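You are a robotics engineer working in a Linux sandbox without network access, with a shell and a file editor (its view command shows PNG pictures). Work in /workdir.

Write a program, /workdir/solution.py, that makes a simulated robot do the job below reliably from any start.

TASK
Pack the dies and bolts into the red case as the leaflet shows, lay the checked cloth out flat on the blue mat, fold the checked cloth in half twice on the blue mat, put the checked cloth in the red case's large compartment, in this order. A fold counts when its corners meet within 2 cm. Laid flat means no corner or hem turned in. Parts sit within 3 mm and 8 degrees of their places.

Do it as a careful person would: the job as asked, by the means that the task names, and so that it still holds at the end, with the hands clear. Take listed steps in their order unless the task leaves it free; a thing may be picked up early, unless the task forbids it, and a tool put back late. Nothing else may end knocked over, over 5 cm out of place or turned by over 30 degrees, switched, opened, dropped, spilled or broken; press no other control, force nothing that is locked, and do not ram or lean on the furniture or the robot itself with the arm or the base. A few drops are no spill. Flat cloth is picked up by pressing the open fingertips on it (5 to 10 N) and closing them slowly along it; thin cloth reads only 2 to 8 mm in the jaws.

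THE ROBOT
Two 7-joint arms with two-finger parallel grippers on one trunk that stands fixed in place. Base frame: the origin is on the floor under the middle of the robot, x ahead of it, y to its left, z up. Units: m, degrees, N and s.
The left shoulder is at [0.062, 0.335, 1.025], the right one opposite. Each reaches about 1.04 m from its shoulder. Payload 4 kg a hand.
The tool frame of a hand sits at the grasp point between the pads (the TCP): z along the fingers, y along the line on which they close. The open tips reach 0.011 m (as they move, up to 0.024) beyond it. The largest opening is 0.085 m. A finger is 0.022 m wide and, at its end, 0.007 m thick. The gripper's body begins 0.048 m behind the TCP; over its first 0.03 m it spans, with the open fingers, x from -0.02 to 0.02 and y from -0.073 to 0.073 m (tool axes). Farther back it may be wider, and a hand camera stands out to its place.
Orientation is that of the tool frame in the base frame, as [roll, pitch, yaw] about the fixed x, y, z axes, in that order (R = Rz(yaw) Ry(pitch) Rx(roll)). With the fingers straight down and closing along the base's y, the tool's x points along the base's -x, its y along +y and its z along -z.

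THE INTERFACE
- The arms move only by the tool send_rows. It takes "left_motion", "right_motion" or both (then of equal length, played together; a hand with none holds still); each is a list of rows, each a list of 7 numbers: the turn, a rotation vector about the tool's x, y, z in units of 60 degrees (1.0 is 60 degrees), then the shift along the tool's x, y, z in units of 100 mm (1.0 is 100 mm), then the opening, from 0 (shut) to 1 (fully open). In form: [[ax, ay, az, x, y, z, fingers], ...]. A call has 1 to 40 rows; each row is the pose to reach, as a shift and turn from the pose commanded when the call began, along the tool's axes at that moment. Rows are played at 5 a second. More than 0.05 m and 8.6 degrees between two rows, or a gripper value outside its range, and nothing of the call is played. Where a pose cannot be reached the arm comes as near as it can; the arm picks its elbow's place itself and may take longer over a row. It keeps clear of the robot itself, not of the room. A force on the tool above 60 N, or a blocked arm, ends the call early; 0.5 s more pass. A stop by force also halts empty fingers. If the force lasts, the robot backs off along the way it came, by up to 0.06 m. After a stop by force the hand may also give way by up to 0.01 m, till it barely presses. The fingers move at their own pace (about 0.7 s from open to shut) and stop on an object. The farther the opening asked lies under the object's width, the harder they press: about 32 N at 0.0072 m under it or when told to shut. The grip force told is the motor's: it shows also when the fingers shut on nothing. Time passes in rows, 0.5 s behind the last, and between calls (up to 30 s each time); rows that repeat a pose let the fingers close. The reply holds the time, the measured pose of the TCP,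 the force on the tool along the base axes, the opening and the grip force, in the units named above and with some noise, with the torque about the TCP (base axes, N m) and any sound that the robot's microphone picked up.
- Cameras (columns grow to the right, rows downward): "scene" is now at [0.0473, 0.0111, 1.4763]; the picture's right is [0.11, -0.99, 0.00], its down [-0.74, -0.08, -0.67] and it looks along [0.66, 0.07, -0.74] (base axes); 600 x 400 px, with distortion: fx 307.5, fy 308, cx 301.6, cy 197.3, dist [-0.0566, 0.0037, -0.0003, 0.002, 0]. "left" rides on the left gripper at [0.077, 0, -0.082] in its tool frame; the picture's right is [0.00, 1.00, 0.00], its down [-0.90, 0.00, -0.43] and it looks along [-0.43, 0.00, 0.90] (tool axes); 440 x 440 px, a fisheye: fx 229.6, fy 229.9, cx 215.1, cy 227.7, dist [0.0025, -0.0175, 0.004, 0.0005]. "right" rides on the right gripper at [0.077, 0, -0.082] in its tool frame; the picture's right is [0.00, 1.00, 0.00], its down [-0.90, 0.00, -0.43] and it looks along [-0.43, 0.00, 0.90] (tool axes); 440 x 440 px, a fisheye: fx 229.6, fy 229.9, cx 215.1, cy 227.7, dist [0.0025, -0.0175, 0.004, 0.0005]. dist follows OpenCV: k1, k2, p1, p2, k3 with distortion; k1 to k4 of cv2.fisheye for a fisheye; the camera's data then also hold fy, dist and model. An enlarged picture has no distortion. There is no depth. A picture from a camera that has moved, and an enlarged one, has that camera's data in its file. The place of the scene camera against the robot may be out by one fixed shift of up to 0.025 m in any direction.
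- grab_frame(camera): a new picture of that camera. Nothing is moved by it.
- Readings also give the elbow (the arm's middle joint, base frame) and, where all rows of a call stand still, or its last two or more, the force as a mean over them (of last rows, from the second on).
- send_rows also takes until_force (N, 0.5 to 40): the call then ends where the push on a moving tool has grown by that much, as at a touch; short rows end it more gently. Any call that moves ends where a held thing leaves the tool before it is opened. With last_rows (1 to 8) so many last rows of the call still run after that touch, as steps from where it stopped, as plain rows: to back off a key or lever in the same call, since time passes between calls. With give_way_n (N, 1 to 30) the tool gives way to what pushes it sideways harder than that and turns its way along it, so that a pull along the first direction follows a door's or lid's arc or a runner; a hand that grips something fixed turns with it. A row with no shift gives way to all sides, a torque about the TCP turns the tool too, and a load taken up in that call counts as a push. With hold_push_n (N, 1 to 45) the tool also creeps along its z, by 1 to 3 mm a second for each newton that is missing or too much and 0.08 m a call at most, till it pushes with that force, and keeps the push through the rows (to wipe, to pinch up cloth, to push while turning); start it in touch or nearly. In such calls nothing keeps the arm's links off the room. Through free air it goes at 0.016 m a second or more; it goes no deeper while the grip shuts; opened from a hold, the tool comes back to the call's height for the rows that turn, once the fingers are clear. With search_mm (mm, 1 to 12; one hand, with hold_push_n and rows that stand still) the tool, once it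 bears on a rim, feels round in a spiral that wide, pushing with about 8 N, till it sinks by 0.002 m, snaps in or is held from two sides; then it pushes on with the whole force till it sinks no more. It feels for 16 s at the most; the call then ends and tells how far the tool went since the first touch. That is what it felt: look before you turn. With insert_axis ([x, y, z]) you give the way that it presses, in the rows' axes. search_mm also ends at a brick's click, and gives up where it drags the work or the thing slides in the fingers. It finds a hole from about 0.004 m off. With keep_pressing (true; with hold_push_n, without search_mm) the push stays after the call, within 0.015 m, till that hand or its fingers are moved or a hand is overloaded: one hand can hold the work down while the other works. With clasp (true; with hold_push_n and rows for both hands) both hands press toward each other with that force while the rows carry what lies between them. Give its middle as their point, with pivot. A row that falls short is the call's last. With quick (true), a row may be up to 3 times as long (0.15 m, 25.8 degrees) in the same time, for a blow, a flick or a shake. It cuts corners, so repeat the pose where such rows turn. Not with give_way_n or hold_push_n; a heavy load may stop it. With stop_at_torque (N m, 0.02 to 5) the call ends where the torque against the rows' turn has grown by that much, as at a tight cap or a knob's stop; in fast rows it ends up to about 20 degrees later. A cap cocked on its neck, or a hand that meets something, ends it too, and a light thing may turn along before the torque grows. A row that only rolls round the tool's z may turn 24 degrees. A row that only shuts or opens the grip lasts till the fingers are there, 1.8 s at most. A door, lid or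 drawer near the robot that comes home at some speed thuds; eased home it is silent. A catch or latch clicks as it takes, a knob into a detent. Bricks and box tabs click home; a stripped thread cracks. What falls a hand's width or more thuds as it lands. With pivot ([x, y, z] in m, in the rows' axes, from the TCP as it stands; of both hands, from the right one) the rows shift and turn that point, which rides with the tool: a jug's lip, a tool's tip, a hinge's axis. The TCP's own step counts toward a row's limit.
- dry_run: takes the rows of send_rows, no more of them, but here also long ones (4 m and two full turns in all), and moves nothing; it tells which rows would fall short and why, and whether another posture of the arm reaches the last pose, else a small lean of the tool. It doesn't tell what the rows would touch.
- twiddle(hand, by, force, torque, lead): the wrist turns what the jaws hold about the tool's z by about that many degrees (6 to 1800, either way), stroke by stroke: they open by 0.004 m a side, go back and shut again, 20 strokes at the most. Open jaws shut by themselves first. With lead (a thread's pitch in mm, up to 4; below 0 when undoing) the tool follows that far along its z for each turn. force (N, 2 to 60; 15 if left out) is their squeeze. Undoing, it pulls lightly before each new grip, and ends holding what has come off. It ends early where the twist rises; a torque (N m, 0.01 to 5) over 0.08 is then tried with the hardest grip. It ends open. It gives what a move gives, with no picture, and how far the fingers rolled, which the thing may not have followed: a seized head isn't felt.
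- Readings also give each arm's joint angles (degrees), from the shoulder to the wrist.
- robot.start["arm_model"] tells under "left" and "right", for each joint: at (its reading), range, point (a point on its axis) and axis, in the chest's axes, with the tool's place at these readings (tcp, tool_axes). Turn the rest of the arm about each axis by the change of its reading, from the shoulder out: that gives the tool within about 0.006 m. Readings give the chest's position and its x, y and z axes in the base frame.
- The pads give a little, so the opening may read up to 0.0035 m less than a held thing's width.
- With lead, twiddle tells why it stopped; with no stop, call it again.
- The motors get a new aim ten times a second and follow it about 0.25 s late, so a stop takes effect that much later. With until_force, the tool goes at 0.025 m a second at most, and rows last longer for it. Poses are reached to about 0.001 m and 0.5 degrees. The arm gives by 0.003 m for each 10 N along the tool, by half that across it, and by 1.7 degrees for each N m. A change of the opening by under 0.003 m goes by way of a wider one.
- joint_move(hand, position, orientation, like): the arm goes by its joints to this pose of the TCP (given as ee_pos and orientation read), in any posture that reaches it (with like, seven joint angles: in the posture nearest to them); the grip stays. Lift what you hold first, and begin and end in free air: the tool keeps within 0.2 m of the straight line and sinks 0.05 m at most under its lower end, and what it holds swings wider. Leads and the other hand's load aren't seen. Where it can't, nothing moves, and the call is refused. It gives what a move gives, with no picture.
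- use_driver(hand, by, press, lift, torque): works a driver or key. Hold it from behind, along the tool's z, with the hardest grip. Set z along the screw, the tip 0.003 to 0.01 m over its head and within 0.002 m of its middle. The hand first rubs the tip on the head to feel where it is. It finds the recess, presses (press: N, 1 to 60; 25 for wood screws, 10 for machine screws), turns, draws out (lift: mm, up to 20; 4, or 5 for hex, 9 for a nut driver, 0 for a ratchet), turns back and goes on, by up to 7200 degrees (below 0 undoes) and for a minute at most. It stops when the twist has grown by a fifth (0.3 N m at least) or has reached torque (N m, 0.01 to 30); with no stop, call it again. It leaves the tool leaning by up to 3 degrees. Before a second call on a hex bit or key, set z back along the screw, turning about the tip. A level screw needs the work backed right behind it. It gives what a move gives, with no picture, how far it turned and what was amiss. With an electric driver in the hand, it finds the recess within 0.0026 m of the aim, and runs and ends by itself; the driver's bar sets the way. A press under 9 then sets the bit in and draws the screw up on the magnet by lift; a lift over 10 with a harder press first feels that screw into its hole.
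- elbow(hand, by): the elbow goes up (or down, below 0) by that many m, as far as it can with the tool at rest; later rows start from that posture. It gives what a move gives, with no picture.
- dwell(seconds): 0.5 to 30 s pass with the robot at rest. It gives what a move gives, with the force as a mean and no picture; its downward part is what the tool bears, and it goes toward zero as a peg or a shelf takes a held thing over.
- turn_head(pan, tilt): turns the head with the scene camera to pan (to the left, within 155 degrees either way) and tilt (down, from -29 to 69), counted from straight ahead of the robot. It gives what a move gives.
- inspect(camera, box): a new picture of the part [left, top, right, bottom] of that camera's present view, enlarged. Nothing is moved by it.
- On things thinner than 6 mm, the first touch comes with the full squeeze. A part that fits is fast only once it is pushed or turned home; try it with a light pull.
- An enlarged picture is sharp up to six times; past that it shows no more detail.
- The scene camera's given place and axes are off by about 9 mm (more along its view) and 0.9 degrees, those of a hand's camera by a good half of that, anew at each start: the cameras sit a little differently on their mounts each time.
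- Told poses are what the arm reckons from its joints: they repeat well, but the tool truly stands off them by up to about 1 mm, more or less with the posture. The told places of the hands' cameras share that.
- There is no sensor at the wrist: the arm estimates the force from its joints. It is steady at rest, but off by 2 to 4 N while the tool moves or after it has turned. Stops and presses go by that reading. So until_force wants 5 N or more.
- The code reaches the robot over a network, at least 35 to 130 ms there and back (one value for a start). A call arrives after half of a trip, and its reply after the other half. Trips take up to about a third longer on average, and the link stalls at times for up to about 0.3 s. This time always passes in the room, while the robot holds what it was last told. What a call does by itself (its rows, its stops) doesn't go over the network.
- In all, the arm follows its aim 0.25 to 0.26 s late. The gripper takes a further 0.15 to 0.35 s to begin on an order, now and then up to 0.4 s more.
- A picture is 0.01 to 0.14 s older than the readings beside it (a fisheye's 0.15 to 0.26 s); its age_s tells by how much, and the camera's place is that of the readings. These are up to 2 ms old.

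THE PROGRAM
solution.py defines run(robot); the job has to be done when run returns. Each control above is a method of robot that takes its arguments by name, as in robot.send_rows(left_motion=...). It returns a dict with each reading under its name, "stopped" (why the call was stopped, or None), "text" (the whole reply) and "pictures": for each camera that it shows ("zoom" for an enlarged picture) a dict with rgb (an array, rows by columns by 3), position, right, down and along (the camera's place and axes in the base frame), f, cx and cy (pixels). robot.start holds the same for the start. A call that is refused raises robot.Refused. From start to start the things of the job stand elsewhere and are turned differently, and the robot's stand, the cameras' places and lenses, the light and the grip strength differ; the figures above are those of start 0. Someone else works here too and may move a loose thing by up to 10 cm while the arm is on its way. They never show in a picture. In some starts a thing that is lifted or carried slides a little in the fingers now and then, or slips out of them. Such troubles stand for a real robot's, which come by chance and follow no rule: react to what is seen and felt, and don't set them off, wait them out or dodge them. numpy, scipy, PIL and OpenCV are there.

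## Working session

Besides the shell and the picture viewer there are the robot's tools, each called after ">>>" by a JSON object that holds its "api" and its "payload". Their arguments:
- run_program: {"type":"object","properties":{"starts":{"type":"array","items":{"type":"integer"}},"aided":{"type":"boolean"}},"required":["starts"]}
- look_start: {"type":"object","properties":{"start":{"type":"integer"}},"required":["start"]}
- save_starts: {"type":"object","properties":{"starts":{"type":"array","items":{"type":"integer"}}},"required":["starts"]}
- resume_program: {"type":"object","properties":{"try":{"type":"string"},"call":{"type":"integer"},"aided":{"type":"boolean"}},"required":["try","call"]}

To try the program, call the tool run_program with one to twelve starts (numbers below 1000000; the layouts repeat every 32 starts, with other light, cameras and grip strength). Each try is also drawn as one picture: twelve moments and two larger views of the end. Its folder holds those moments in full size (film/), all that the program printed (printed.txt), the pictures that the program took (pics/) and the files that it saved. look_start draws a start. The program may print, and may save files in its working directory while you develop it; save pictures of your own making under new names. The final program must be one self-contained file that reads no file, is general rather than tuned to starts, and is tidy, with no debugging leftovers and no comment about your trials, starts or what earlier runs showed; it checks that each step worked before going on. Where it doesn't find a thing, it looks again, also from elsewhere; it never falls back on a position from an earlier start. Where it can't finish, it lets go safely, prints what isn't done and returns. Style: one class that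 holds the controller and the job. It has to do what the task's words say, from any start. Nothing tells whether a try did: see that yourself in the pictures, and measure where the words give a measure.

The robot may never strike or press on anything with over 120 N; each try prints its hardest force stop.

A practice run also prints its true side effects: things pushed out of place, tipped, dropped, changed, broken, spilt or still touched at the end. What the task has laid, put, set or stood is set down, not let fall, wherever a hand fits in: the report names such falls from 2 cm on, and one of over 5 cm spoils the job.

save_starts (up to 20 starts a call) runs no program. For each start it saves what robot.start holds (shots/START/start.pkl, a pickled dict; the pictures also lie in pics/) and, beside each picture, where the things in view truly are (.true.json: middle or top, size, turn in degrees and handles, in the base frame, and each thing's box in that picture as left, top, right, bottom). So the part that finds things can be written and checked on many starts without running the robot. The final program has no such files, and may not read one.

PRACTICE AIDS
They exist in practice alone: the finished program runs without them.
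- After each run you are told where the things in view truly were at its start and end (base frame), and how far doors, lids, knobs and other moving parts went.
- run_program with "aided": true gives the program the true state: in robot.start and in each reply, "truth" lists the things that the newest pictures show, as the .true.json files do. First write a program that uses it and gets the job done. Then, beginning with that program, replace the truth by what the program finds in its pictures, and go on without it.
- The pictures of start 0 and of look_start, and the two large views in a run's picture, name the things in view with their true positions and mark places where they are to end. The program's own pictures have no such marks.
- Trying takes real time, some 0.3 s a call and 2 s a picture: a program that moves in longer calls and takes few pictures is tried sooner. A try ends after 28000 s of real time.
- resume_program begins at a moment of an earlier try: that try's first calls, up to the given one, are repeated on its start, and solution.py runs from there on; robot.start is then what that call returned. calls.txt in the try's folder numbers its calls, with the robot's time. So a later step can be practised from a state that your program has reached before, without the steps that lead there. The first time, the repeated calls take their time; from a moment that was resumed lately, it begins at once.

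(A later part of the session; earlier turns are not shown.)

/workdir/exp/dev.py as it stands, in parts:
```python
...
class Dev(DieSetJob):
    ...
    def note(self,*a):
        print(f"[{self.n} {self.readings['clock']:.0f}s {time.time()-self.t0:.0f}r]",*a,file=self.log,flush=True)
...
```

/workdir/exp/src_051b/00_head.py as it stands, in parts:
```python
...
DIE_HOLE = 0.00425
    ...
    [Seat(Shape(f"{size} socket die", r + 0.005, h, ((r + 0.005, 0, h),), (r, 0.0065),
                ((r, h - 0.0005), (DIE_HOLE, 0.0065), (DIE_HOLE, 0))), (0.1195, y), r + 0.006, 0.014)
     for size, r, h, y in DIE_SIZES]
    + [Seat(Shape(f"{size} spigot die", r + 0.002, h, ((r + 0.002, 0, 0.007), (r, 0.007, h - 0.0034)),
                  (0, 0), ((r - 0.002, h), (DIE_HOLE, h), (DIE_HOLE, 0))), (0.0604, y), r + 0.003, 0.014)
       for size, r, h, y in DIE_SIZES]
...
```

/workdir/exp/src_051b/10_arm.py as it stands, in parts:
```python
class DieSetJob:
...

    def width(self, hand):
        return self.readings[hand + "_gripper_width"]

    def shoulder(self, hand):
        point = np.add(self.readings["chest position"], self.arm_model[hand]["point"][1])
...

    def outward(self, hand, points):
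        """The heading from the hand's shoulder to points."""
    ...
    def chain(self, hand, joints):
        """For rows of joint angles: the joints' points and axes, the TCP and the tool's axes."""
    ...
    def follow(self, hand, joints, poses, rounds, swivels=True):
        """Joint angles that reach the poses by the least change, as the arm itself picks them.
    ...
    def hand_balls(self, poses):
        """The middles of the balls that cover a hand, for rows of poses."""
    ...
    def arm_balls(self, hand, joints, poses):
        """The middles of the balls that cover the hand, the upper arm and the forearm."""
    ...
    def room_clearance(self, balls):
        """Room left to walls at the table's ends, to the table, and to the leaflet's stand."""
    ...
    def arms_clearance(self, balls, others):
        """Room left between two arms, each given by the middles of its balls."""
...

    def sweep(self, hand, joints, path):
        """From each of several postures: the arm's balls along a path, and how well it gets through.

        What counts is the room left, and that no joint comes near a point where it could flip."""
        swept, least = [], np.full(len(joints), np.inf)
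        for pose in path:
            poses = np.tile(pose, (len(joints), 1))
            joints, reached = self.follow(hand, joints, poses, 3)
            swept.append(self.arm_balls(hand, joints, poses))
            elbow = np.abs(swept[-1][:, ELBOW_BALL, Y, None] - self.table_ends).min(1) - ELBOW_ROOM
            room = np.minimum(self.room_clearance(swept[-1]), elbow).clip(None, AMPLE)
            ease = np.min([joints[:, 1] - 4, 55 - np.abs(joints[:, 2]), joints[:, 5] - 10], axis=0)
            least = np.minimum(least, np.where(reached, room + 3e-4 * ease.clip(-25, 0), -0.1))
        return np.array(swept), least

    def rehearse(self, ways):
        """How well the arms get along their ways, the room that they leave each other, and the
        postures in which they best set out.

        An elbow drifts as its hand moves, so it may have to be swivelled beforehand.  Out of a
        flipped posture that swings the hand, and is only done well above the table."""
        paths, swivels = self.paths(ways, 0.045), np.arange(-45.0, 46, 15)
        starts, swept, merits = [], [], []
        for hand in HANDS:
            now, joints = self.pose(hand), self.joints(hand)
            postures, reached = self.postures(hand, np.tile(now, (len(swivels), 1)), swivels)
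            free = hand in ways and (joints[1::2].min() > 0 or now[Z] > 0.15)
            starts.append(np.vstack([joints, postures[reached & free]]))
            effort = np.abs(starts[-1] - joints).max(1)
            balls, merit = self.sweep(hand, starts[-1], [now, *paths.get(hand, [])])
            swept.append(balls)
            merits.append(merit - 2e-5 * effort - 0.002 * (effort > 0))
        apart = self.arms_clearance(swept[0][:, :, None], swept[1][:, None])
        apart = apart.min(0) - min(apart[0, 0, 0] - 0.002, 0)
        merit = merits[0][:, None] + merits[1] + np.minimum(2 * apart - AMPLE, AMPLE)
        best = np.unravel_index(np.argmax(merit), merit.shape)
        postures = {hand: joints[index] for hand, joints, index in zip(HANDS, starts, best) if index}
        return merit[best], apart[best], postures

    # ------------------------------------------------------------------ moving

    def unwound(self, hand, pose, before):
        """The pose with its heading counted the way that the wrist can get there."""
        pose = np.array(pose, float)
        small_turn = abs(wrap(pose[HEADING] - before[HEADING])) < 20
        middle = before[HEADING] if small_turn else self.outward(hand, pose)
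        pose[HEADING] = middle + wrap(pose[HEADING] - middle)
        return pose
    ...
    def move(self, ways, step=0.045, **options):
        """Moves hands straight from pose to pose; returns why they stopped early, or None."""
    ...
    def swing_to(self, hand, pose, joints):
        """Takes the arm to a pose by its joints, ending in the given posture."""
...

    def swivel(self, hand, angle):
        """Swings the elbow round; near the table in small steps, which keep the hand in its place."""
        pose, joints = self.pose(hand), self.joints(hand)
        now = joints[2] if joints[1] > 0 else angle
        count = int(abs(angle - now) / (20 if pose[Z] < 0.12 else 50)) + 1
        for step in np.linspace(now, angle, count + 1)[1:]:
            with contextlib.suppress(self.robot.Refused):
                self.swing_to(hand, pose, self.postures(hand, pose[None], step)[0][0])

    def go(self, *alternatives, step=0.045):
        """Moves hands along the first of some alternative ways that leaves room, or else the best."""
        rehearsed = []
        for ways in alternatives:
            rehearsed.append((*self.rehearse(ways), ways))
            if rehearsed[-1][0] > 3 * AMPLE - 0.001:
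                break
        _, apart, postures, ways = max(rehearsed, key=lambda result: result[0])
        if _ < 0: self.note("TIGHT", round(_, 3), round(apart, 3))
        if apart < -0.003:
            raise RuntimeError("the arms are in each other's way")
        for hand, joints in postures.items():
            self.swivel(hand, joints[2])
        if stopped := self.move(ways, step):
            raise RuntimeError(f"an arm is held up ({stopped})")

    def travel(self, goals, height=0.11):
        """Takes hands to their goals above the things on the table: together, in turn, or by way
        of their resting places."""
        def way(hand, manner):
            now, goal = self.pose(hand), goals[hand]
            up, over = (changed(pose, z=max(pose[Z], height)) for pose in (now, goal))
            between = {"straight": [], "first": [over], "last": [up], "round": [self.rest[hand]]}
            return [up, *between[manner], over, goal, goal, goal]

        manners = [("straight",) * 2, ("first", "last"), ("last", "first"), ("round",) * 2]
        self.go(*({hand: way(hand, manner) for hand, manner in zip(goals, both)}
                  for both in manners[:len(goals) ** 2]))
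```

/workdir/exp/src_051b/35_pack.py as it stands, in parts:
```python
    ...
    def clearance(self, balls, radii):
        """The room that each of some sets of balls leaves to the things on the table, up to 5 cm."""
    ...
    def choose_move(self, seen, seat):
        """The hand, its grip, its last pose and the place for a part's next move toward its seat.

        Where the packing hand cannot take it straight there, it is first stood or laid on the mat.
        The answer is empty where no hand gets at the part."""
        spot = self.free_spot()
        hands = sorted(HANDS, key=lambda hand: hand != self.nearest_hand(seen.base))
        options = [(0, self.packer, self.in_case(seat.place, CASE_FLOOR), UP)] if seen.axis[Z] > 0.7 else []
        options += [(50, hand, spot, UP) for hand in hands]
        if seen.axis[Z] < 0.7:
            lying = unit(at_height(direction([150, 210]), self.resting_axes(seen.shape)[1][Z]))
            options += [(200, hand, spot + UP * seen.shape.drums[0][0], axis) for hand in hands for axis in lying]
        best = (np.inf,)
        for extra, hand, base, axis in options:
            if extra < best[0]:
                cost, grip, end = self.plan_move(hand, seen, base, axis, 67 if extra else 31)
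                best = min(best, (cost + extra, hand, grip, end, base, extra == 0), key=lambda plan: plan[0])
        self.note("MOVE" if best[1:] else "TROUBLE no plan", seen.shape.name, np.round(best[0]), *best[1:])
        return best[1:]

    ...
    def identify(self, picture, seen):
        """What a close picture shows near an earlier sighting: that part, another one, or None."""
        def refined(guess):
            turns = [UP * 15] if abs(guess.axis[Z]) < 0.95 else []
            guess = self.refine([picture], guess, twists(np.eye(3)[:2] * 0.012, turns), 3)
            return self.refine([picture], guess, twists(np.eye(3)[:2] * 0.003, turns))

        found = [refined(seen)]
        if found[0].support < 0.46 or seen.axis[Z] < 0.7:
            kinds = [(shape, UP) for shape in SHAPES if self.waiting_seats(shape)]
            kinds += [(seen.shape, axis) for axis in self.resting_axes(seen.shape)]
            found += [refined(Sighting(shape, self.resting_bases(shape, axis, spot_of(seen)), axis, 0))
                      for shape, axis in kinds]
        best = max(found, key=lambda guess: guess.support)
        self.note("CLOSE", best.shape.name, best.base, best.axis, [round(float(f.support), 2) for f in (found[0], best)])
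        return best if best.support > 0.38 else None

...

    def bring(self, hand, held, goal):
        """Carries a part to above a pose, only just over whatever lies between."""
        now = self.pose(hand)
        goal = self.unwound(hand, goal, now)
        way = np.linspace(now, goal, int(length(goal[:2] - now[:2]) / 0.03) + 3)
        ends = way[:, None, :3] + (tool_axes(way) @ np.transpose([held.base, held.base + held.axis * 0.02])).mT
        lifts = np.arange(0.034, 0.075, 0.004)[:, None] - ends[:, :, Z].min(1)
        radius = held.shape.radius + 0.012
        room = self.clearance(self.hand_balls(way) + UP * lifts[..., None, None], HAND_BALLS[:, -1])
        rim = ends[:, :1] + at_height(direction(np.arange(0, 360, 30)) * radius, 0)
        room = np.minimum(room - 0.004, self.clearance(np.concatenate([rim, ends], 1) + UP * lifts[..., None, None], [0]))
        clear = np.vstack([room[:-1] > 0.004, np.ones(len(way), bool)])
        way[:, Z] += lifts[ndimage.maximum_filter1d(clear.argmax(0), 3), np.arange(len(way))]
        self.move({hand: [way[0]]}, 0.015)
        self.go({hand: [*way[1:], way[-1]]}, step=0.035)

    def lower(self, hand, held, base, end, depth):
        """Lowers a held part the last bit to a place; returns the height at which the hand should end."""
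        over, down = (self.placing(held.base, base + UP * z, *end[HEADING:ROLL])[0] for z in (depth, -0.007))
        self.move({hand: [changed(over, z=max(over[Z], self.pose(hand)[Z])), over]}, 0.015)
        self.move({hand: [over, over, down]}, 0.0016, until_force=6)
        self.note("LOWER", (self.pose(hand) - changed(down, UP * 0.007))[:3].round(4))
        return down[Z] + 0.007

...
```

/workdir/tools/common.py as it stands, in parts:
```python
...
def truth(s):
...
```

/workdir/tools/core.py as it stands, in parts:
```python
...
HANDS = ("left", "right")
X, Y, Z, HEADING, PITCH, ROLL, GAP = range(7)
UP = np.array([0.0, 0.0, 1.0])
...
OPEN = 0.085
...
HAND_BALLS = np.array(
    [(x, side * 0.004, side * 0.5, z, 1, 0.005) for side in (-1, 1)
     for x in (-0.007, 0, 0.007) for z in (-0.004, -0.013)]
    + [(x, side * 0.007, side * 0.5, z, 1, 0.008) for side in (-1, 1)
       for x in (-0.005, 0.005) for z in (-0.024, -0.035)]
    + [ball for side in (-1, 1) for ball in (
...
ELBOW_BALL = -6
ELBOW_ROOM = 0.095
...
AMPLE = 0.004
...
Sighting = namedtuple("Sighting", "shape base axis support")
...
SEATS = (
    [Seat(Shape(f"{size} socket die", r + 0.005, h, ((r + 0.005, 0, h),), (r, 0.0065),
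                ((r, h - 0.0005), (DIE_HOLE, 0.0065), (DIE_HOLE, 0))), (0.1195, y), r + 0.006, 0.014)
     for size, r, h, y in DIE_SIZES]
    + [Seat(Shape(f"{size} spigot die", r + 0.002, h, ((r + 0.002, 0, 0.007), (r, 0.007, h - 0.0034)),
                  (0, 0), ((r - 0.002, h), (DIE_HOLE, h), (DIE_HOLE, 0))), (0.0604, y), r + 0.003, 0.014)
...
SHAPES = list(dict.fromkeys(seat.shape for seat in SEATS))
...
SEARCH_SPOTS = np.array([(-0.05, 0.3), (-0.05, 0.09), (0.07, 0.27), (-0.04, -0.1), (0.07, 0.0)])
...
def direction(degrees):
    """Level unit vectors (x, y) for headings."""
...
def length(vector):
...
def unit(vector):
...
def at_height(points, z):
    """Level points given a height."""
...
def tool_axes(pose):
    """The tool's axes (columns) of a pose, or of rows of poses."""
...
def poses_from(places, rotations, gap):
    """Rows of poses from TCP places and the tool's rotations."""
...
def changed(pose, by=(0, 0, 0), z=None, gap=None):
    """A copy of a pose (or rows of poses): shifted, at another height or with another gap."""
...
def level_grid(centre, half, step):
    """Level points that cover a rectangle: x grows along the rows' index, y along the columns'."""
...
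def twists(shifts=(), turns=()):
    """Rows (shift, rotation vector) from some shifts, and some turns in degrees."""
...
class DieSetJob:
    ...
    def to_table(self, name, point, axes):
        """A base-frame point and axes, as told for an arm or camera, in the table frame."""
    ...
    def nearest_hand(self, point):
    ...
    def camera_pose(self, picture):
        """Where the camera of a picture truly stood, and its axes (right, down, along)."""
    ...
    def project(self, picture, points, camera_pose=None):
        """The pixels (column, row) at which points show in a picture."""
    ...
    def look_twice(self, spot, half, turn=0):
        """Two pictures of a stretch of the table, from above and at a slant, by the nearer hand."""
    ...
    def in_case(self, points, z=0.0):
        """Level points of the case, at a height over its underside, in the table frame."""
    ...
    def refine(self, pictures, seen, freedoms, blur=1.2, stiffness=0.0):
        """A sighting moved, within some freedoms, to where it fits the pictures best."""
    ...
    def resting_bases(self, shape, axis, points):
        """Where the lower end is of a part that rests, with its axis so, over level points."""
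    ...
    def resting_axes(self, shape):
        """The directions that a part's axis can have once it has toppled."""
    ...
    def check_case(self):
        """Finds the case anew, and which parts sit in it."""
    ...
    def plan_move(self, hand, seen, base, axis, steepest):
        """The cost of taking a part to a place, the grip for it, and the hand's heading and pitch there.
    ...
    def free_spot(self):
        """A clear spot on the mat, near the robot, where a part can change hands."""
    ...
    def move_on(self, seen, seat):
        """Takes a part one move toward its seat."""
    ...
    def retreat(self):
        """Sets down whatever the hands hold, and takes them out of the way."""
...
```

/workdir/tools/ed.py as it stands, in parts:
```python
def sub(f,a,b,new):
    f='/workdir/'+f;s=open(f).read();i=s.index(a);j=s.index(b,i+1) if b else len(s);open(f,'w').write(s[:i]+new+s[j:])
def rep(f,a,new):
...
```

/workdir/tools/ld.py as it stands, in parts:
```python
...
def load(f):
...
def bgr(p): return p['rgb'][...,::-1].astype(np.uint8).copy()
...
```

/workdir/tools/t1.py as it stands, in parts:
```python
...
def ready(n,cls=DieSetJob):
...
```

```bash
cd /workdir/tools && sed -i "s#f='/workdir/'+f;#f='/workdir/'+('' if '/' in f else 'src/')+f;#" ed.py && python3 - <<'EOF'
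from ed import *
sub('10_arm.py','    def sweep(self','    # ------------------------------------------------------------------ moving','''    def sweep(self, hand, joints, path):
        """From each of several postures: the arm's balls along a path, and how well it fares there.

        What counts is the room left, and that no joint comes near a point where it could flip."""
        swept, merits = [], []
        for pose in path:
            poses = np.tile(pose, (len(joints), 1))
            joints, reached = self.follow(hand, joints, poses, 3)
            swept.append(self.arm_balls(hand, joints, poses))
            elbow = np.abs(swept[-1][:, ELBOW_BALL, Y, None] - self.table_ends).min(1) - ELBOW_ROOM
            room = np.minimum(self.room_clearance(swept[-1]), elbow).clip(None, AMPLE)
            ease = np.min([joints[:, 1] - 4, 55 - np.abs(joints[:, 2]), joints[:, 5] - 10], axis=0)
            merits.append(room + 3e-4 * ease.clip(-25, 0) - 0.05 * ~reached)
        return np.array(swept), np.array(merits)

    def rehearse(self, ways):
        """Whether the arms get along their ways safely, how well, and the postures in which they
        best set out: an elbow drifts as its hand moves, so it may have to be swivelled beforehand."""
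        paths, swivels = self.paths(ways, 0.045), np.arange(-45.0, 46, 15)
        starts, swept, merits = [], [], []
        for hand, shape in zip(HANDS, ((-1, 1), (1, -1))):
            now, joints = self.pose(hand), self.joints(hand)
            postures, reached = self.postures(hand, np.tile(now, (len(swivels), 1)), swivels)
            starts.append(np.vstack([joints, postures[reached & (hand in ways) & ~self.is_flipped(hand)]]))
            balls, merit = self.sweep(hand, starts[-1], [now, *paths.get(hand, [])])
            swept.append(balls)
            merits.append((merit.min(0).reshape(shape), merit[0, 0]))
        apart = np.minimum(2 * self.arms_clearance(swept[0][:, :, None], swept[1][:, None]) - AMPLE, AMPLE)
        merits.append((apart.min(0), apart[0, 0, 0]))
        safe = sum(least < min(at_first, 0) - 0.011 for least, at_first in merits) == 0
        efforts = [np.abs(joints - joints[0]).max(1) for joints in starts]
        merit = sum(least for least, _ in merits) - np.add.outer(*(2e-5 * e + 0.002 * (e > 0) for e in efforts))
        best = np.unravel_index(np.argmax(safe + merit), merit.shape)
        postures = {hand: joints[index] for hand, joints, index in zip(HANDS, starts, best) if index}
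        return safe[best], merit[best], postures

''')
sub('10_arm.py','    def swivel(self','    def travel(self','''    def swivel(self, hand, angle):
        """Swings the elbow round; near the table in small steps, which keep the hand in its place."""
        pose, now = self.pose(hand), self.joints(hand)[2]
        count = int(abs(angle - now) / (20 if pose[Z] < 0.12 or pose[GAP] == 0 else 50)) + 1
        for step in np.linspace(now, angle, count + 1)[1:]:
            with contextlib.suppress(self.robot.Refused):
                self.swing_to(hand, pose, self.postures(hand, pose[None], step)[0][0])

    def unflip(self, hand):
        """Rights an arm that has bent the wrong way: high up, drawn in, and by way of a straight wrist."""
        self.move({hand: [changed(self.pose(hand), z=0.2)]})
        out = self.outward(hand, np.zeros(2))
        station = np.array([*self.shoulder(hand)[:2] + 0.42 * direction(out), 0.25, out, 0, 0, OPEN])
        righted = self.postures(hand, station[None])[0][0]
        straight = np.append(righted[:4], self.joints(hand)[4:] * (1, 0.1, 1))
        _, _, tcp, axes = self.chain(hand, straight[None])
        self.swing_to(hand, poses_from(tcp, Rotation.from_matrix(axes), OPEN)[0], straight)
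        self.swing_to(hand, station, righted)

    def go(self, *alternatives, step=0.045):
        """Moves hands along the first of some alternative ways that leaves room, or else the best.

        What is not safe in one go is done by halves, with the elbows set anew in between."""
        rehearsed = []
        for ways in alternatives:
            rehearsed.append((*self.rehearse(ways), ways))
            if rehearsed[-1][1] > 3 * AMPLE - 0.001:
                break
        safe, _, postures, ways = max(rehearsed, key=lambda result: result[:2])
        if _ < 0 or not safe: self.note("TIGHT", round(_, 3), int(safe))
        if not safe:
            halves = {hand: np.array_split(path, 2) for hand, path in self.paths(ways, step).items()}
            for paths in zip(*halves.values()):
                if len(paths[0]) < 3:
                    raise RuntimeError("there is no room for the arms")
                self.go(dict(zip(halves, paths)), step=step)
            return
        for hand, joints in postures.items():
            self.swivel(hand, joints[2])
        if stopped := self.move(ways, step):
            raise RuntimeError(f"an arm is held up ({stopped})")

''')
rep('10_arm.py','''        manners = [("straight",)''','''        for hand in filter(self.is_flipped, goals):
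            self.unflip(hand)
        manners = [("straight",)''')
rep('10_arm.py','''    def width(self, hand):''','''    def is_flipped(self, hand):
        return self.joints(hand)[1::2].min() < 0

    def width(self, hand):''')
sub('35_pack.py','    def bring(self','    def lower(self','''    def skimming(self, held, way):
        """A way for a held part, lifted only just over whatever lies beneath."""
        ends = way[:, None, :3] + (tool_axes(way) @ np.transpose([held.base, held.base + held.axis * 0.02])).mT
        rim = ends[:, :1] + at_height(direction(np.arange(0, 360, 30)) * (held.shape.radius + 0.012), 0)
        lifts = (np.arange(0.034, 0.075, 0.004)[:, None] - ends[:, :, Z].min(1))[..., None] * UP
        room = np.minimum(self.clearance(self.hand_balls(way) + lifts[:, :, None], HAND_BALLS[:, -1]) - 0.004,
                          self.clearance(np.concatenate([rim, ends], 1) + lifts[:, :, None], [0]))
        clear = np.vstack([room[:-1] > 0.004, np.ones(len(way), bool)])
        return changed(way, lifts[ndimage.maximum_filter1d(clear.argmax(0), 3), np.arange(len(way))])

    def bring(self, hand, held, goal):
        """Carries a part to above a pose.  The hand turns and leans early or late, as suits the wrist."""
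        now = self.pose(hand)
        change = self.unwound(hand, goal, now) - now
        shares = np.linspace(0, 1, int(length(change[:2]) / 0.03 + abs(change[HEADING]) / 30) + 3)[:, None]
        ways = [self.skimming(held, now + change * shares ** (going, going, 1, turning, leaning, 1, 1))
                for going, turning, leaning in ((1, 1, 1), (1, 4, 1), (4, 1, 4), (1, 1, 4))]
        self.move({hand: [ways[0][0]]}, 0.015)
        self.go(*({hand: [*way[1:], way[-1]]} for way in ways), step=0.035)

''')
EOF
cd /workdir && python3 tools/build.py && cd tools && cat common.py && python3 -c "
from common import *
print([(t['name'],{k:v for k,v in t.items() if k in('centre','top','size','tilt','yaw')}) for t in truth(1) if 'bolt' in t['name'] or 'small socket' in t['name']])"
```

```text
import json,pickle,numpy as np,cv2
def truth(s):
    T={}
    for c in ['scene','left','right']:
        for t in json.load(open(f'/workdir/shots/{s}/pics/000_{c}.true.json'))['things']:
            T[(t['name'],tuple(t.get('centre',t.get('top'))))]=t
    return list(T.values())
def start(s): return pickle.load(open(f'/workdir/shots/{s}/start.pkl','rb'))
def loadpic(path):
    path=path.replace('.png','').replace('.json','')
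    d=json.load(open(path+'.json'))
    for k in ('position','right','down','along','dist'):
        if k in d: d[k]=np.array(d[k],float)
    d['rgb']=cv2.imread(path+'.png')[:,:,::-1].copy()
    return d
[('small socket die', {'centre': [0.167, 0.716, 0.751], 'size': [0.03, 0.03, 0.022], 'yaw': -154.0, 'tilt': 0}), ('die bolt', {'centre': [0.233, 0.566, 0.761], 'size': [0.013, 0.013, 0.043], 'yaw': 160.0, 'tilt': 0}), ('die bolt', {'centre': [0.391, 0.56, 0.763], 'size': [0.013, 0.013, 0.043], 'yaw': -30.0, 'tilt': 0})]
```

```bash
cd /workdir/tools && cat > t36.py <<'EOF'
# offline kinematics of the parts stage
from t1 import *
import sys
def parts(n):
    f,j=ready(n); j.case=np.array([-.005,-.305,0,0]); j.packer=j.nearest_hand(j.in_case((.09,0))); notes=[]
    j.note=lambda *a:notes.append('%s%s'%(a[0],[float(x) for x in a[1:]])) if a[0]=='TIGHT' else notes.append(a[0]) if 'no plan' in a[0] else 0
    tt=lambda p:j.to_table('left',p,np.eye(3))[0]
    for t in truth(n):
        sh=[s for s in SHAPES if s.name in t['name'] and 'centre' in t and 'case' not in t['name']]
        if sh:
            c=tt(t['centre'])[:2]; ax=UP if t['tilt']<30 else j.resting_axes(sh[0])[5]
            j.loose.append(Sighting(sh[0],j.resting_bases(sh[0],ax,c),ax,1))
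        if t['name']=='checked cloth': j.heap=level_grid(tt(t['centre']),.04,.01).reshape(-1,2)
    j.identify=lambda p,s:s; j.check_hold=lambda h,s:s; j.fit_case=lambda *a:.6; j.is_seated=lambda *a:True; j.holds=lambda *a:True; j.close_up=j.enlarge=lambda *a:0
    j.check_case=lambda:j.look_twice(j.in_case((.09,0))[:2],.11)
    uf=j.unflip; j.unflip=lambda h:(notes.append('unflip'),uf(h))
    return f,j,notes
for n in map(int,sys.argv[1:] if __name__=='__main__' else []):
    f,j,notes=parts(n); t0=time.time(); k=0; print(n,len(j.loose),end=' ')
    try:
        j.check_case(); [j.look_twice(s,.15) for s in SEARCH_SPOTS[:3]]
        for seat in SEATS:
            while seat not in j.packed and (c:=[s for s in j.loose if s.shape==seat.shape]) and k<16: j.move_on(c[0],seat); k+=1; j.setbacks+=1
        j.retreat()
    except RuntimeError as e: notes.append('<<%s>>'%e)
    print('moves',k,'packed',len(j.packed),'%ds cpu%d room%d arms%d sw%d short%d flip%d'%(f.t,time.time()-t0,1e3*f.worst,1e3*f.worst2,f.swings,f.short,f.flip),*notes,flush=True)
EOF
export OMP_NUM_THREADS=1 OPENBLAS_NUM_THREADS=1; (python3 t36.py 1 3 5 0 10 > /tmp/a.txt 2>&1 &  python3 t36.py 24 30 16 4 20 > /tmp/b.txt 2>&1; wait); cat /tmp/a.txt /tmp/b.txt | cut -c1-220
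```

```text
1 8 moves 8 packed 8 310s cpu21 room17 arms101 sw10 short0 flip4
3 8 moves 8 packed 8 295s cpu21 room11 arms131 sw6 short0 flip94 unflip
5 8 moves 8 packed 8 299s cpu19 room41 arms107 sw6 short0 flip127 unflip unflip
0 8 moves 13 packed 8 371s cpu29 room11 arms51 sw7 short0 flip69 unflip
10 8 moves 14 packed 8 391s cpu34 room11 arms79 sw7 short1 flip68 unflip
24 8 moves 15 packed 8 402s cpu31 room18 arms208 sw7 short0 flip4
30 8 moves 14 packed 8 398s cpu35 room14 arms18 sw10 short0 flip67 unflip
16 8 moves 12 packed 8 347s cpu29 room20 arms17 sw5 short0 flip15
4 8 moves 13 packed 8 371s cpu31 room13 arms19 sw8 short0 flip67 unflip
20 8 moves 13 packed 8 362s cpu26 room13 arms25 sw5 short0 flip0
```

```bash
cd /workdir/tools && cat > t37.py <<'EOF'
from t36 import *
for n in map(int,sys.argv[1:]):
    f,j,notes=parts(n); k=0
    go=j.go
    def g(*A,**kw):
        h=list(A[0]); q0={x:j.joints(x) for x in h}; p0={x:j.pose(x) for x in h}; R=[round(float(j.rehearse(a)[1]),4) for a in A]; go(*A,**kw)
        for x in h:
            if j.is_flipped(x) and q0[x][1::2].min()>0: print(n,x,p0[x][:5].round(2),j.pose(x)[:5].round(2),q0[x].round(),j.joints(x).round(),R)
    j.go=g
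    for seat in SEATS:
        while seat not in j.packed and (c:=[s for s in j.loose if s.shape==seat.shape]) and k<16: j.move_on(c[0],seat); k+=1; j.setbacks+=1
EOF
export OMP_NUM_THREADS=1 OPENBLAS_NUM_THREADS=1; (python3 t37.py 3 5  > /tmp/a.txt 2>&1 &  python3 t37.py 0 30 > /tmp/b.txt 2>&1; wait); cat /tmp/a.txt /tmp/b.txt | tr -s ' ' | cut -c1-220
```

```text
3 right [ -0.13 0.38 0.07 141.28 30. ] [ -0.01 -0.3 0.07 -34.18 30. ] [ -7. 74. -51. 45. 20. 68. 78.] [-11. 35. 36. 138. 0. -11. -43.] [-0.0413, -0.041, 0.0057, -0.0413]
3 right [-0.1 0.25 0.07 27.72 24. ] [-0.01 -0.33 0.07 32.91 24. ] [ 22. 43. 4. 97. 29. 23. -62.] [-55. 33. 22. 127. 103. -34. -49.] [0.0045, 0.0045, 0.0045, 0.0045]
5 right [-0.12 0.35 0.07 31.51 24. ] [-0.01 -0.33 0.07 14.16 24. ] [ 16. 47. -11. 90. 46. 32. -73.] [ -94. 35. -27. 127. 158. -3. -115.] [-0.0404, 0.0057, -0.0404, -0.0404]
5 right [-0.07 0.23 0.09 20.55 24. ] [-0.01 -0.32 0.09 16.77 24. ] [ -7. 42. -31. 104. 67. 38. -92.] [ -89. 30. -22. 127. 143. -9. -101.] [0.0062, 0.0062, 0.0063, 0.0062]
0 left [-0.14 0.4 0.09 59.62 42. ] [ -0.1 -0.04 0.09 -75.78 42. ] [ 45. 53. 57. 118. -26. 8. -44.] [ 8. 48. -6. 95. 114. -36. -61.] [0.0026, -0.0009, -0.044, 0.0026]
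30 left [ 0. 0.39 0.07 55.99 42. ] [ -0.1 -0.04 0.07 -75.8 42. ] [ 31. 60. 46. 91. -2. 19. -65.] [ 16. 50. 6. 95. 103. -42. -54.] [0.0045, 0.0045, -0.0445, 0.0045]
```

```bash
cd /workdir/tools && python3 jl.py 051_158 36 112 170 | tr -s ' ' | sed 's/ ey.*stopped in row/ ST/; s/ ey.*//' | cut -c1-175
```

```text
36 TRAIL [0.127 0.19 ] [ 0.11 -0.1 ] -90
37 85s s l 118 191 30|-7 18 0 w39.9
38 93s s l 124 187 29|-7 19 0 w2.4
39 94s s l 121 190 32|-7 18 0 w2.4
39 PINCH True [0.0024]
39 CARRY [[-24, 24, 0], [-24, 24, 12], [-24, 24, 12], [-24, 24, 0], [-24, 24, 0], [-24, 36, 0]]
40 101s s l 98 -94 32|-24 36 0 w2.4
41 103s s l 98 -95 72|-24 36 0 w32.4
42 107s s l -133 296 222|3 14 0 w85.2
44 109s s l -169 295 204|2 23 0 w85.2
46 112s s l -128 115 222|-18 14 0 w85.2
48 114s s l -163 126 205|-18 24 0 w85.2
50 117s s l -12 271 222|-1 13 0 w85.2
52 119s s l -66 270 193|0 29 0 w85.2
53 MOVE small socket die 80.0 left [ 0.0068 0.3904 0.0326 85.8924 42. 0. 0.046 ] [ -0.0951 -0.0395 0.0346 -75.9284 42. 0. 0.035 ] [-0.093 -0.048 0.0
54 135s j l -66 271 193|0 28 0 w85.2
55 140s s l 7 390 83|86 42 0 w60.3
56 CLOSE small socket die [0.0078 0.4007 0. ] [0. 0. 1.] [0.65, 0.65]
57 141s s l 7 392 55|86 42 0 w46.5
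58 143s s l 7 392 33|86 42 0 w46.5
59 145s s l 7 392 33|86 42 0 w29.7
60 146s s l 7 392 67|86 42 0 w29.7
61 150s s l -34 215 74|20 42 0 w0.0 ST 15 (left hand)': 'the held thing 
62 155s s l -95 -39 67|-76 42 0 w0.0
63 157s s l -94 -40 112|-76 42 0 w6.0
63 TRUE [([-0.074, 0.271, 0.015], 90)]
64 161s s l -116 224 222|-6 13 0 w85.2
66 173s j l -116 224 222|-6 13 0 w85.2
67 175s j l -116 224 222|-6 14 0 w85.2
68 177s j l -117 224 222|-6 13 0 w85.2
69 179s s l -153 227 205|-6 23 0 w85.2
70 MOVE small socket die 233.0 left [ -0.0741 0.271 0.0266 -30. 24. 0. 0.046 ] [ -0.1028 -0.0537 0.0316 -150. 24. 0. 0.035 ] [-0.
71 200s j l -154 227 205|-6 23 0 w85.2
72 202s j l -153 227 205|-6 23 0 w85.2
73 204s s l -74 271 77|-30 24 0 w60.0
74 CLOSE small socket die [-0.0821 0.2773 0.015 ] [ 0.7919 -0.6107 0. ] [0.52, 0.56]
75 209s s l -73 270 51|-30 24 0 w45.9
76 210s s l -73 270 30|-30 24 0 w45.9
77 212s s l -73 270 30|-30 24 0 w30.0
78 213s s l -74 270 49|-30 24 0 w30.0
79 215s j l -74 271 49|-30 24 0 w30.0
80 220s s l -103 -54 49|-150 24 0 w30.0
81 222s s l -102 -54 44|-150 24 0 w30.0
82 225s s l -103 -54 33|-150 24 0 w30.0 ST 13 (left hand): the force on the tool changed by as much as was asked; the commanded pose now l
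82 LOWER [-0.0001 -0.0002 0.0004]
83 227s s l -103 -54 77|-150 24 0 w36.3
83 TRUE [([-0.102, -0.053, 0.017], 90)]
83 MOVE small socket die 124.0 left [-0.1139 -0.06 0.0298 30. 48. 0. 0.046 ] [ -0.0865 -0.0371 0.0261 59.0716 -41.8125 0. 0.035 ] [-0.093 -0.048 0.
84 237s s l -114 -61 80|30 48 0 w60.3
85 CLOSE small socket die [-0.0913 -0.0469 0.017 ] [-0.8805 -0.4741 0. ] [0.5, 0.51]
86 242s s l -112 -58 52|30 48 0 w46.5
87 243s s l -112 -58 30|30 48 -1 w46.5
88 244s s l -113 -59 30|30 48 0 w29.7
89 245s s l -113 -59 47|30 48 0 w29.7
90 249s s l -86 -37 59|59 -42 0 w29.7
91 250s s l -86 -37 39|59 -42 0 w29.7
92 253s s l -86 -38 29|59 -42 0 w29.7 ST 11 (left hand): the force on the tool changed by as much as was asked; the commanded pose now l
92 LOWER [ 0.0004 -0.0005 0.0022]
93 255s s l -86 -36 74|59 -42 0 w35.7
93 TRUE []
93 MOVE small socket die 24.0 right [-0.0939 -0.0497 0.0356 62.6268 24. 0. 0.046 ] [ 0.1144 -0.2419 0.0376 -33.5714 24. 0. 0.035 ] [ 0.1159 -0.2429 
94 260s s l -313 273 200|0 0 0 w84.9
95 CLOSE small socket die [-0.0921 -0.0481 0.024 ] [ 0. 0. -1.] [0.33, 0.46]
95 TRUE []
95 TROUBLE no plan small socket die inf
95 TRUE []
96 270s s l -125 22 223|-77 12 4 w84.9
98 273s s l -186 71 182|-99 22 28 w84.9
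99 MOVE small socket die 38.0 right [ -0.0943 -0.049 0.0356 -12.5021 24. 0. 0.046 ] [ 0.1144 -0.2419 0.0376 -33.5714 24. 0. 0.035 ] [ 0.1159 -0
100 280s s l -312 273 201|0 0 0 w84.9
101 CLOSE small socket die [-0.0919 -0.0492 0.024 ] [ 0. 0. -1.] [0.31, 0.42]
101 TRUE []
101 TROUBLE no plan small socket die inf
101 TRUE []
102 290s s l -152 5 222|-46 13 1 w84.9
104 293s s l -199 35 194|-48 28 6 w84.9
105 MOVE small socket die 30.0 right [ -0.0969 -0.0489 0.0355 -12.5187 30. 0. 0.046 ] [ 0.1131 -0.2398 0.0375 -48.5714 30. 0. 0.035 ] [ 0.1159 -0
106 299s s l -312 273 200|0 0 0 w84.9
107 CLOSE small socket die [-0.0919 -0.0494 0.024 ] [ 0. 0. -1.] [0.31, 0.43]
107 TRUE []
107 TROUBLE no plan small socket die inf
107 TRUE []
108 310s s l -139 15 224|-62 13 3 w84.9
110 313s s l -185 69 182|-99 22 28 w84.9
111 MOVE small socket die 127.0 right [ -0.0877 -0.0537 0.0282 -45. -36. 0. 0.046 ] [-0.096 -0.0619 0.0217 77.6268 54. 0. 0.035 ] [-0.093 -0.048 0
112 332s s l -313 274 201|0 0 0 w84.9
```

```bash
cd /workdir/tools && cat > t38.py <<'EOF'
from ld import *
ims=[]
for n,c,ax in((65,(-.082,.277,.015),(.79,-.61,0)),(70,(-.082,.277,.015),(.79,-.61,0)),(74,(-.082,.277,.015),(.79,-.61,0)),(85,(-.091,-.047,.017),(-.88,-.47,0)),(95,(-.092,-.048,.024),(0,0,-1)),(97,(-.092,-.048,.024),(0,0,-1))):
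    s,p=load(f'/workdir/runs/051_start158/p{n:03d}.pkl'); s.note=lambda *a:0; ax=unit(np.array(ax,float)); c=np.array(c); m=c+ax*.011
    u=s.project(p,m); r=int(length(s.project(p,m+s.camera_pose(p)[1][:,0]*.03)-u)); u=u.astype(int)
    ims.append(cv2.resize(np.pad(bgr(p),((r,r),(r,r),(0,0)))[u[1]:u[1]+2*r,u[0]:u[0]+2*r],(200,200)))
    print(n,[round(float(s.refine([p],Sighting(SHAPES[0],b,a,0),twists(np.eye(3)[:2]*.003,[UP*8])).support),2) for b,a in((c,ax),(c+ax*.022,-ax))])
    if n==95:
        s.note=print; s.loose=[x for x in s.loose if x.shape!=SHAPES[0]]; seen=Sighting(SHAPES[0],c,ax,1); spot=s.free_spot()
        aw=s.awkwardness
        def a2(*a): r=aw(*a); print(np.unique(a[1][np.isfinite(r),PITCH]).astype(int),end=' '); return r
        s.awkwardness=a2; print(s.plan_move('left',seen,spot+UP*.015,at_height(direction(150),0),67))
cv2.imwrite('/workdir/view/a.png',np.hstack(ims))
EOF
python3 t38.py
```

```text
65 [0.53, 0.53]
70 [0.63, 0.63]
74 [0.55, 0.51]
85 [0.51, 0.47]
95 [0.46, 0.33]
[-42 -36 -30 -24 -18 -12  -6   0   6  12  18  24  30  36  42  48  54  60] [] [-42 -36 -30 -24 -18 -12  -6   0   6  12  18  24  30  36  42  48  54  60] [] (inf, None, None)
97 [0.52, 0.39]
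```

View /workdir/view/a.png

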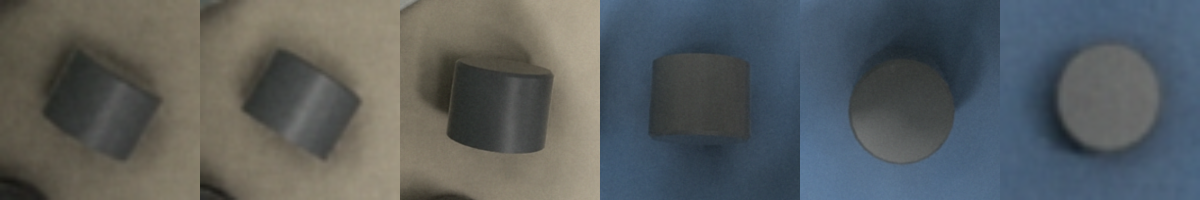

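```bash
cd /workdir/tools && python3 - <<'EOF'
from ed import *
rep('00_head.py','(DIE_HOLE, 0.0065), (DIE_HOLE, 0)))','(DIE_HOLE, 0.0065)))')
rep('00_head.py','(DIE_HOLE, h), (DIE_HOLE, 0)))','(DIE_HOLE, h)))')
rep('35_pack.py','''            lying = unit(at_height(direction([150, 210]), self.resting_axes(seen.shape)[1][Z]))
            options += [(200, hand, spot + UP * seen.shape.drums[0][0], axis) for hand in hands for axis in lying]
''','''            lying = unit(at_height(direction([150, 210, 90, 270, 30, 330]), self.resting_axes(seen.shape)[1][Z]))
            options += [(250 + 60 * axis[X], hand, spot + UP * seen.shape.drums[0][0], axis)
                        for axis in lying for hand in hands]
''')
rep('35_pack.py','best = max(found, key=lambda guess: guess.support)','best = max(found, key=lambda guess: guess.support + 0.03 * (guess.axis @ seen.axis > 0.93))')
EOF
cd .. && python3 tools/build.py && cd tools && sed -i "s/print(s.plan_move(.*/s.awkwardness=aw; s.choose_move(seen,SEATS[0])/" t38.py && python3 t38.py | cut -c1-200; cat t28.py | head -20; grep -h "CLOSE bolt" /workdir/runs/05[01]_*/log.txt /workdir/runs/03*/log.txt | grep -v "\[0. 0. 1.\]" | tr -s ' ' | cut -c1-120 | tail -32
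```

```text
65 [0.53, 0.53]
70 [0.63, 0.63]
74 [0.55, 0.57]
85 [0.51, 0.52]
95 [0.56, 0.33]
MOVE small socket die 319.0 left [ -0.0919  -0.0438   0.0265  89.1182 -30.       0.       0.046 ] [ -0.093   -0.0455   0.0212 -90.      60.       0.       0.035 ] [-0.093 -0.048  0.017] False
97 [0.63, 0.39]
from ld import *
import time
for st,n,name,base,ax in ((94,146,'small spigot',(.043,.205,.019),-UP),(94,158,'small spigot',(.041,.209,.02),-UP),(94,152,'small spigot',(-.015,.264,.019),-UP),(67,176,'large spigot',(-.093,-.008,.002),UP),(67,182,'large spigot',(-.105,-.015,.029),-UP),(67,188,'large spigot',(-.209,-.135,.015),unit(np.array([1,0,-.1])))):
    s,p=load(f'/workdir/runs/031_start{st}/p{n:03d}.pkl'); shape=[x for x in SHAPES if name in x.name][0]; t=time.time()
    s.identify(p,Sighting(shape,np.array(base),ax,0)); print(round(time.time()-t,1))
for st,ns,name,spot in ((94,(142,144),'small spigot',(.045,.22)),(67,(178,180),'large spigot',(-.093,-.008)),(67,(184,186),'large spigot',(-.1,-.01))):
    L=[load(f'/workdir/runs/031_start{st}/p{n:03d}.pkl') for n in ns]; s=L[-1][0]; P=[l[1] for l in L]; shape=[x for x in SHAPES if name in x.name][0]
    s.look_twice=lambda *a:P; t=time.time(); s.survey([np.array(spot)],shape); print(round(time.time()-t,1))
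[215 438s 806r] CLOSE bolt [0.0404 0.1886 0.004 ] [0.5127 0.8531 0.0964] [0.48, 0.1]
[225 459s 868r] CLOSE bolt [-0.0923 -0.049 0.006 ] [ 0.8272 -0.5537 0.096 ] [0.47, 0.11]
[235 478s 909r] CLOSE bolt [-0.0925 -0.049 0.006 ] [ 0.8457 -0.5255 0.0929] [0.47, 0.12]
[245 497s 950r] CLOSE bolt [-0.0928 -0.0473 0.006 ] [ 0.833 -0.5449 0.096 ] [0.48]
[255 515s 990r] CLOSE bolt [-0.0936 -0.0488 0.006 ] [ 0.8537 -0.5112 0.0996] [0.46, 0.11]
[265 536s 1034r] CLOSE bolt [-0.093 -0.0494 0.006 ] [ 0.8528 -0.5126 0.0995] [0.49]
[275 556s 1074r] CLOSE bolt [-0.0927 -0.0472 0.006 ] [ 0.8413 -0.5319 0.096 ] [0.5]
[169 350s 667r] CLOSE bolt [-0.0829 -0.068 0.002 ] [-0.0048 0.0021 1. ] [0.59]
[195 404s 778r] CLOSE bolt [-0.0829 -0.0667 0.002 ] [ 0.0048 -0.0021 1. ] [0.59]
[191 373s 516r] CLOSE bolt [-0.0924 -0.0477 0.002 ] [-0.0008 0.0034 1. ] [0.58]
[186 376s 511r] CLOSE bolt [-0.0936 -0.0473 0.002 ] [ 0. -0. 1.] [0.56]
[211 425s 582r] CLOSE bolt [-0.0925 -0.0487 0.002 ] [-0.0015 0.0009 1. ] [0.56]
[171 329s 467r] CLOSE bolt [-0.091 -0.0471 0.002 ] [ 0. -0. 1.] [0.55]
[232 448s 629r] CLOSE bolt [-0.0928 -0.0468 0.002 ] [-0.003 0.0018 1. ] [0.54]
[179 358s 542r] CLOSE bolt [0.0403 0.1881 0.0026] [0.5059 0.8563 0.1041] [0.45, 0.06]
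[191 389s 598r] CLOSE bolt [-0.0952 -0.0516 0.0058] [-0.8733 -0.4765 0.1018] [0.58]
[201 412s 630r] CLOSE bolt [-0.0903 -0.0469 0.002 ] [-0.0017 -0.0004 1. ] [0.53]
[236 485s 749r] CLOSE bolt [0.1142 0.1779 0.0088] [-0.6006 -0.7927 0.1041] [0.18, 0.14]
[285 685s 1138r] CLOSE bolt [0.0021 0.2861 0.0008] [-0.0292 -0.9941 0.1041] [0.21, 0.16]
[324 843s 1432r] CLOSE bolt [0.125 0.169 0.0088] [-0.7236 -0.6823 0.1041] [0.17, 0.1]
[462 1408s 2423r] CLOSE bolt [0.0569 0.1174 0.0028] [0.7684 0.6314 0.1041] [0.16, 0.03]
[181 356s 498r] CLOSE bolt [-0.0931 -0.0468 0.002 ] [ 0. -0. 1.] [0.54]
[224 424s 606r] CLOSE bolt [-0.0929 -0.0487 0.002 ] [0.0202 0.0129 0.9997] [0.56]
[267 492s 705r] CLOSE bolt [-0.0939 -0.0489 0.002 ] [0.0127 0.0082 0.9999] [0.54]
[294 545s 799r] CLOSE bolt [-0.0898 -0.0399 0.002 ] [ 0.0017 -0.0031 1. ] [0.14, 0.13]
[304 590s 868r] CLOSE bolt [-0.0939 -0.0455 0.0041] [-0.4753 0.8736 0.1041] [0.44, 0.21]
[314 610s 901r] CLOSE bolt [-0.0936 -0.0495 0.002 ] [ 0.0011 -0.0033 1. ] [0.55]
[357 679s 1037r] CLOSE bolt [-0.0932 -0.048 0.002 ] [-0.0011 -0.0007 1. ] [0.58]
[177 345s 478r] CLOSE bolt [-0.0929 -0.0466 0.002 ] [-0.0015 0.0009 1. ] [0.57]
[202 392s 546r] CLOSE bolt [-0.0932 -0.0469 0.002 ] [ 0.0045 -0.0027 1. ] [0.56]
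[231 515s 717r] CLOSE bolt [-0.0828 -0.0673 0.002 ] [-0.0016 0.0007 1. ] [0.55]
[256 565s 811r] CLOSE bolt [-0.082 -0.0681 0.002 ] [ 0.0032 -0.0014 1. ] [0.55]
```

```bash
cd /workdir/tools && sed -i 's/guess.support + 0.03 \*/guess.support + 0.015 */' ../src/35_pack.py && for s in 135 144 152; do echo $s; grep -h "CLOSE bolt\|no plan\|MOVE bolt\|left the tool" /workdir/runs/051_start$s/log.txt | sed 's/send_rows.*left the tool.*/DROP/' | tr -s ' ' | cut -c1-110; done
```

```text
135
[126 262s 585r] DROP
[158 347s 765r] MOVE bolt 0.0 right [-0.1909 0.1482 0.0564 50.8237 24. 0. 0.029 ] [ 0.0843 -0.3241 0.0604 5.60
[161 354s 779r] CLOSE bolt [-0.1882 0.1521 0. ] [0. 0. 1.] [0.48, 0.48]
[166 363s 796r] DROP
[174 375s 826r] MOVE bolt 78.0 left [ -0.1139 0.3858 0.0558 102.8357 36. 0. 0.029 ] [-0.1007 -0.0479 0.0578 -0
[177 389s 846r] CLOSE bolt [-0.1145 0.3934 0. ] [0. 0. 1.] [0.56, 0.56]
[185 406s 876r] MOVE bolt 6.0 right [-0.0941 -0.0504 0.0584 62.6804 24. 0. 0.029 ] [ 0.0845 -0.3249 0.0604 5.5
[187 411s 885r] CLOSE bolt [-0.0933 -0.0476 0.002 ] [ 0.0035 -0.0001 1. ] [0.57, 0.57]
[209 462s 1004r] MOVE bolt 399.0 left [ -0.0306 0.3348 0.0244 -90. 0. 0. 0.029 ] [ -0.1266 -0.0286 0.0294 -30.
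[212 482s 1034r] CLOSE bolt [-0.0313 0.29 0.0038] [0.0031 0.9946 0.1041] [0.26, 0.27]
[225 525s 1151r] MOVE bolt 265.0 left [-0.1687 -0.0597 0.0233 45. 60. 0. 0.029 ] [ -0.0859 -0.0361 0.059 59.13
[227 548s 1184r] CLOSE bolt [-0.1306 -0.02 0.0058] [-0.661 -0.7432 0.1041] [0.55, 0.55]
[237 570s 1227r] MOVE bolt 6.0 right [-0.0954 -0.0486 0.0584 17.6804 24. 0. 0.029 ] [ 0.0845 -0.2678 0.0604 10
[239 575s 1236r] CLOSE bolt [-0.0925 -0.0466 0.002 ] [0.0036 0.0059 1. ] [0.55, 0.55]
144
[111 223s 478r] DROP
[145 284s 601r] DROP
[176 348s 728r] MOVE bolt 8.0 right [-0.0897 0.2437 0.0562 49.5643 30. 0. 0.029 ] [ 0.0824 -0.3245 0.0602 -9.5
[178 354s 737r] CLOSE bolt [-0.0861 0.2496 0. ] [0. 0. 1.] [0.51, 0.51]
[195 381s 819r] MOVE bolt 361.0 left [ 0.0211 -0.2202 0.0402 -15. 30. 0. 0.029 ] [ -0.1221 -0.0648 0.0377 -150
[198 410s 855r] CLOSE bolt [ 0.0195 -0.2184 0.0078] [-0.9946 -0.0015 0.1041] [0.31, 0.33]
[206 442s 926r] MOVE bolt 81.0 left [-0.0233 0.3116 0.0564 33.4687 24. 0. 0.029 ] [ -0.0948 -0.0461 0.0584 -45
[208 451s 939r] CLOSE bolt [-0.0106 0.3174 0.043 ] [ 0. 0. -1.] [0.32, 0.35]
[212 458s 957r] MOVE bolt 79.0 left [ -0.0209 0.2695 0.0564 -30.7261 24. 0. 0.029 ] [ -0.0955 -0.0473 0.0584 -
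[214 468s 974r] CLOSE bolt [-0.0096 0.2622 0.043 ] [ 0. 0. -1.] [0.34, 0.35]
[219 476s 1005r] MOVE bolt 407.0 left [ 0.0602 0.2204 0.0263 60. 18. 0. 0.029 ] [ -0.1259 -0.067 0.0311 -150. 
[221 494s 1026r] CLOSE bolt [0.0406 0.1866 0.001 ] [0.5103 0.8537 0.1041] [0.5, 0.5]
[229 517s 1091r] MOVE bolt 119.0 left [ -0.1273 -0.0678 0.0283 -150. -18. 0. 0.029 ] [-0.1092 -0.057 0.0436 29
[231 524s 1106r] CLOSE bolt [-0.0951 -0.0496 0.0058] [-0.8718 -0.4787 0.1041] [0.59, 0.61]
[239 544s 1145r] MOVE bolt 8.0 right [ -0.0958 -0.0475 0.0584 -12.349 24. 0. 0.029 ] [ 0.0847 -0.2683 0.0604 -
[266 609s 1254r] MOVE bolt 9.0 right [-0.0964 -0.0483 0.0584 17.7324 24. 0. 0.029 ] [ 0.0845 -0.2702 0.0604 24
[269 618s 1268r] CLOSE bolt [-0.0932 -0.0469 0.002 ] [0. 0. 1.] [0.54, 0.54]
152
[187 381s 776r] MOVE bolt 57.0 left [-0.0512 0.3505 0.0563 16.7261 18. 0. 0.029 ] [ -0.0837 -0.0677 0.0583 -23
[189 389s 787r] CLOSE bolt [-0.0502 0.3515 0. ] [0. 0. 1.] [0.54, 0.54]
[194 397s 800r] DROP
[196 402s 813r] MOVE bolt 64.0 left [-0.1417 0.3659 0.0562 51.4187 30. 0. 0.029 ] [-0.0882 -0.0686 0.0582 6.26
[198 410s 824r] CLOSE bolt [-0.1386 0.3714 0. ] [0. 0. 1.] [0.54, 0.54]
[206 427s 854r] MOVE bolt 14.0 right [-0.0851 -0.0696 0.0584 37.8 24. 0. 0.029 ] [ 0.0847 -0.3217 0.0604 -46.6
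[209 434s 866r] CLOSE bolt [-0.0831 -0.0678 0.002 ] [-0.0017 -0.0002 1. ] [0.53, 0.53]
[226 463s 948r] TROUBLE no plan bolt inf
[230 490s 1003r] TROUBLE no plan bolt inf
[234 515s 1069r] MOVE bolt 359.0 left [ 0.1377 -0.2195 0.0398 -15. 36. 0. 0.029 ] [ -0.11 -0.0836 0.0263 -150.
[236 542s 1109r] CLOSE bolt [ 0.1049 -0.2194 0.0178] [ 0.9945 -0.0119 0.1041] [0.35, 0.35]
[240 552s 1149r] MOVE bolt 382.0 left [ 0.025 -0.219 0.0403 -15. 18. 0. 0.029 ] [ -0.1159 -0.087 0.0353 -150. 
[242 579s 1180r] CLOSE bolt [ 0.0237 -0.253 0.0078] [0.0338 0.994 0.1041] [0.29, 0.41]
[242 579s 1185r] MOVE bolt 279.0 left [ 0.0254 -0.2042 0.0391 -91.9461 42. 0. 0.029 ] [ -0.0935 -0.0918 0.0538
[244 589s 1202r] CLOSE bolt [ 0.0188 -0.2576 0.0178] [-0.0007 0.9946 0.1041] [0.31, 0.35]
[253 622s 1281r] MOVE bolt 125.0 left [ -0.1091 0.2897 0.0269 15. -18. 0. 0.029 ] [-0.0931 -0.0806 0.0435 51.2
[255 642s 1304r] CLOSE bolt [-0.1454 0.2787 0.0038] [0.9464 0.3058 0.1041] [0.42, 0.5]
[266 664s 1347r] MOVE bolt 18.0 right [ -0.0837 -0.0677 0.0583 -22.2 18. 0. 0.029 ] [ 0.086 -0.2671 0.0603 32.
[268 670s 1356r] CLOSE bolt [-0.0836 -0.0688 0.002 ] [-0.0001 -0.0002 1. ] [0.59, 0.59]
[273 678s 1368r] DROP
[285 696s 1422r] MOVE bolt 117.0 left [ -0.108 -0.172 0.0284 -150. -24. 0. 0.029 ] [-0.0987 -0.0795 0.0457 36.
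[288 725s 1456r] CLOSE bolt [-0.0712 -0.1542 0.0058] [-0.907 -0.408 0.1041] [0.57, 0.59]
[296 746s 1496r] MOVE bolt 8.0 right [-0.0854 -0.069 0.0584 22.8 24. 0. 0.029 ] [ 0.0847 -0.269 0.0604 47.5047
[300 756s 1510r] CLOSE bolt [-0.0831 -0.068 0.002 ] [0.0024 0.0018 1. ] [0.55, 0.55]
```

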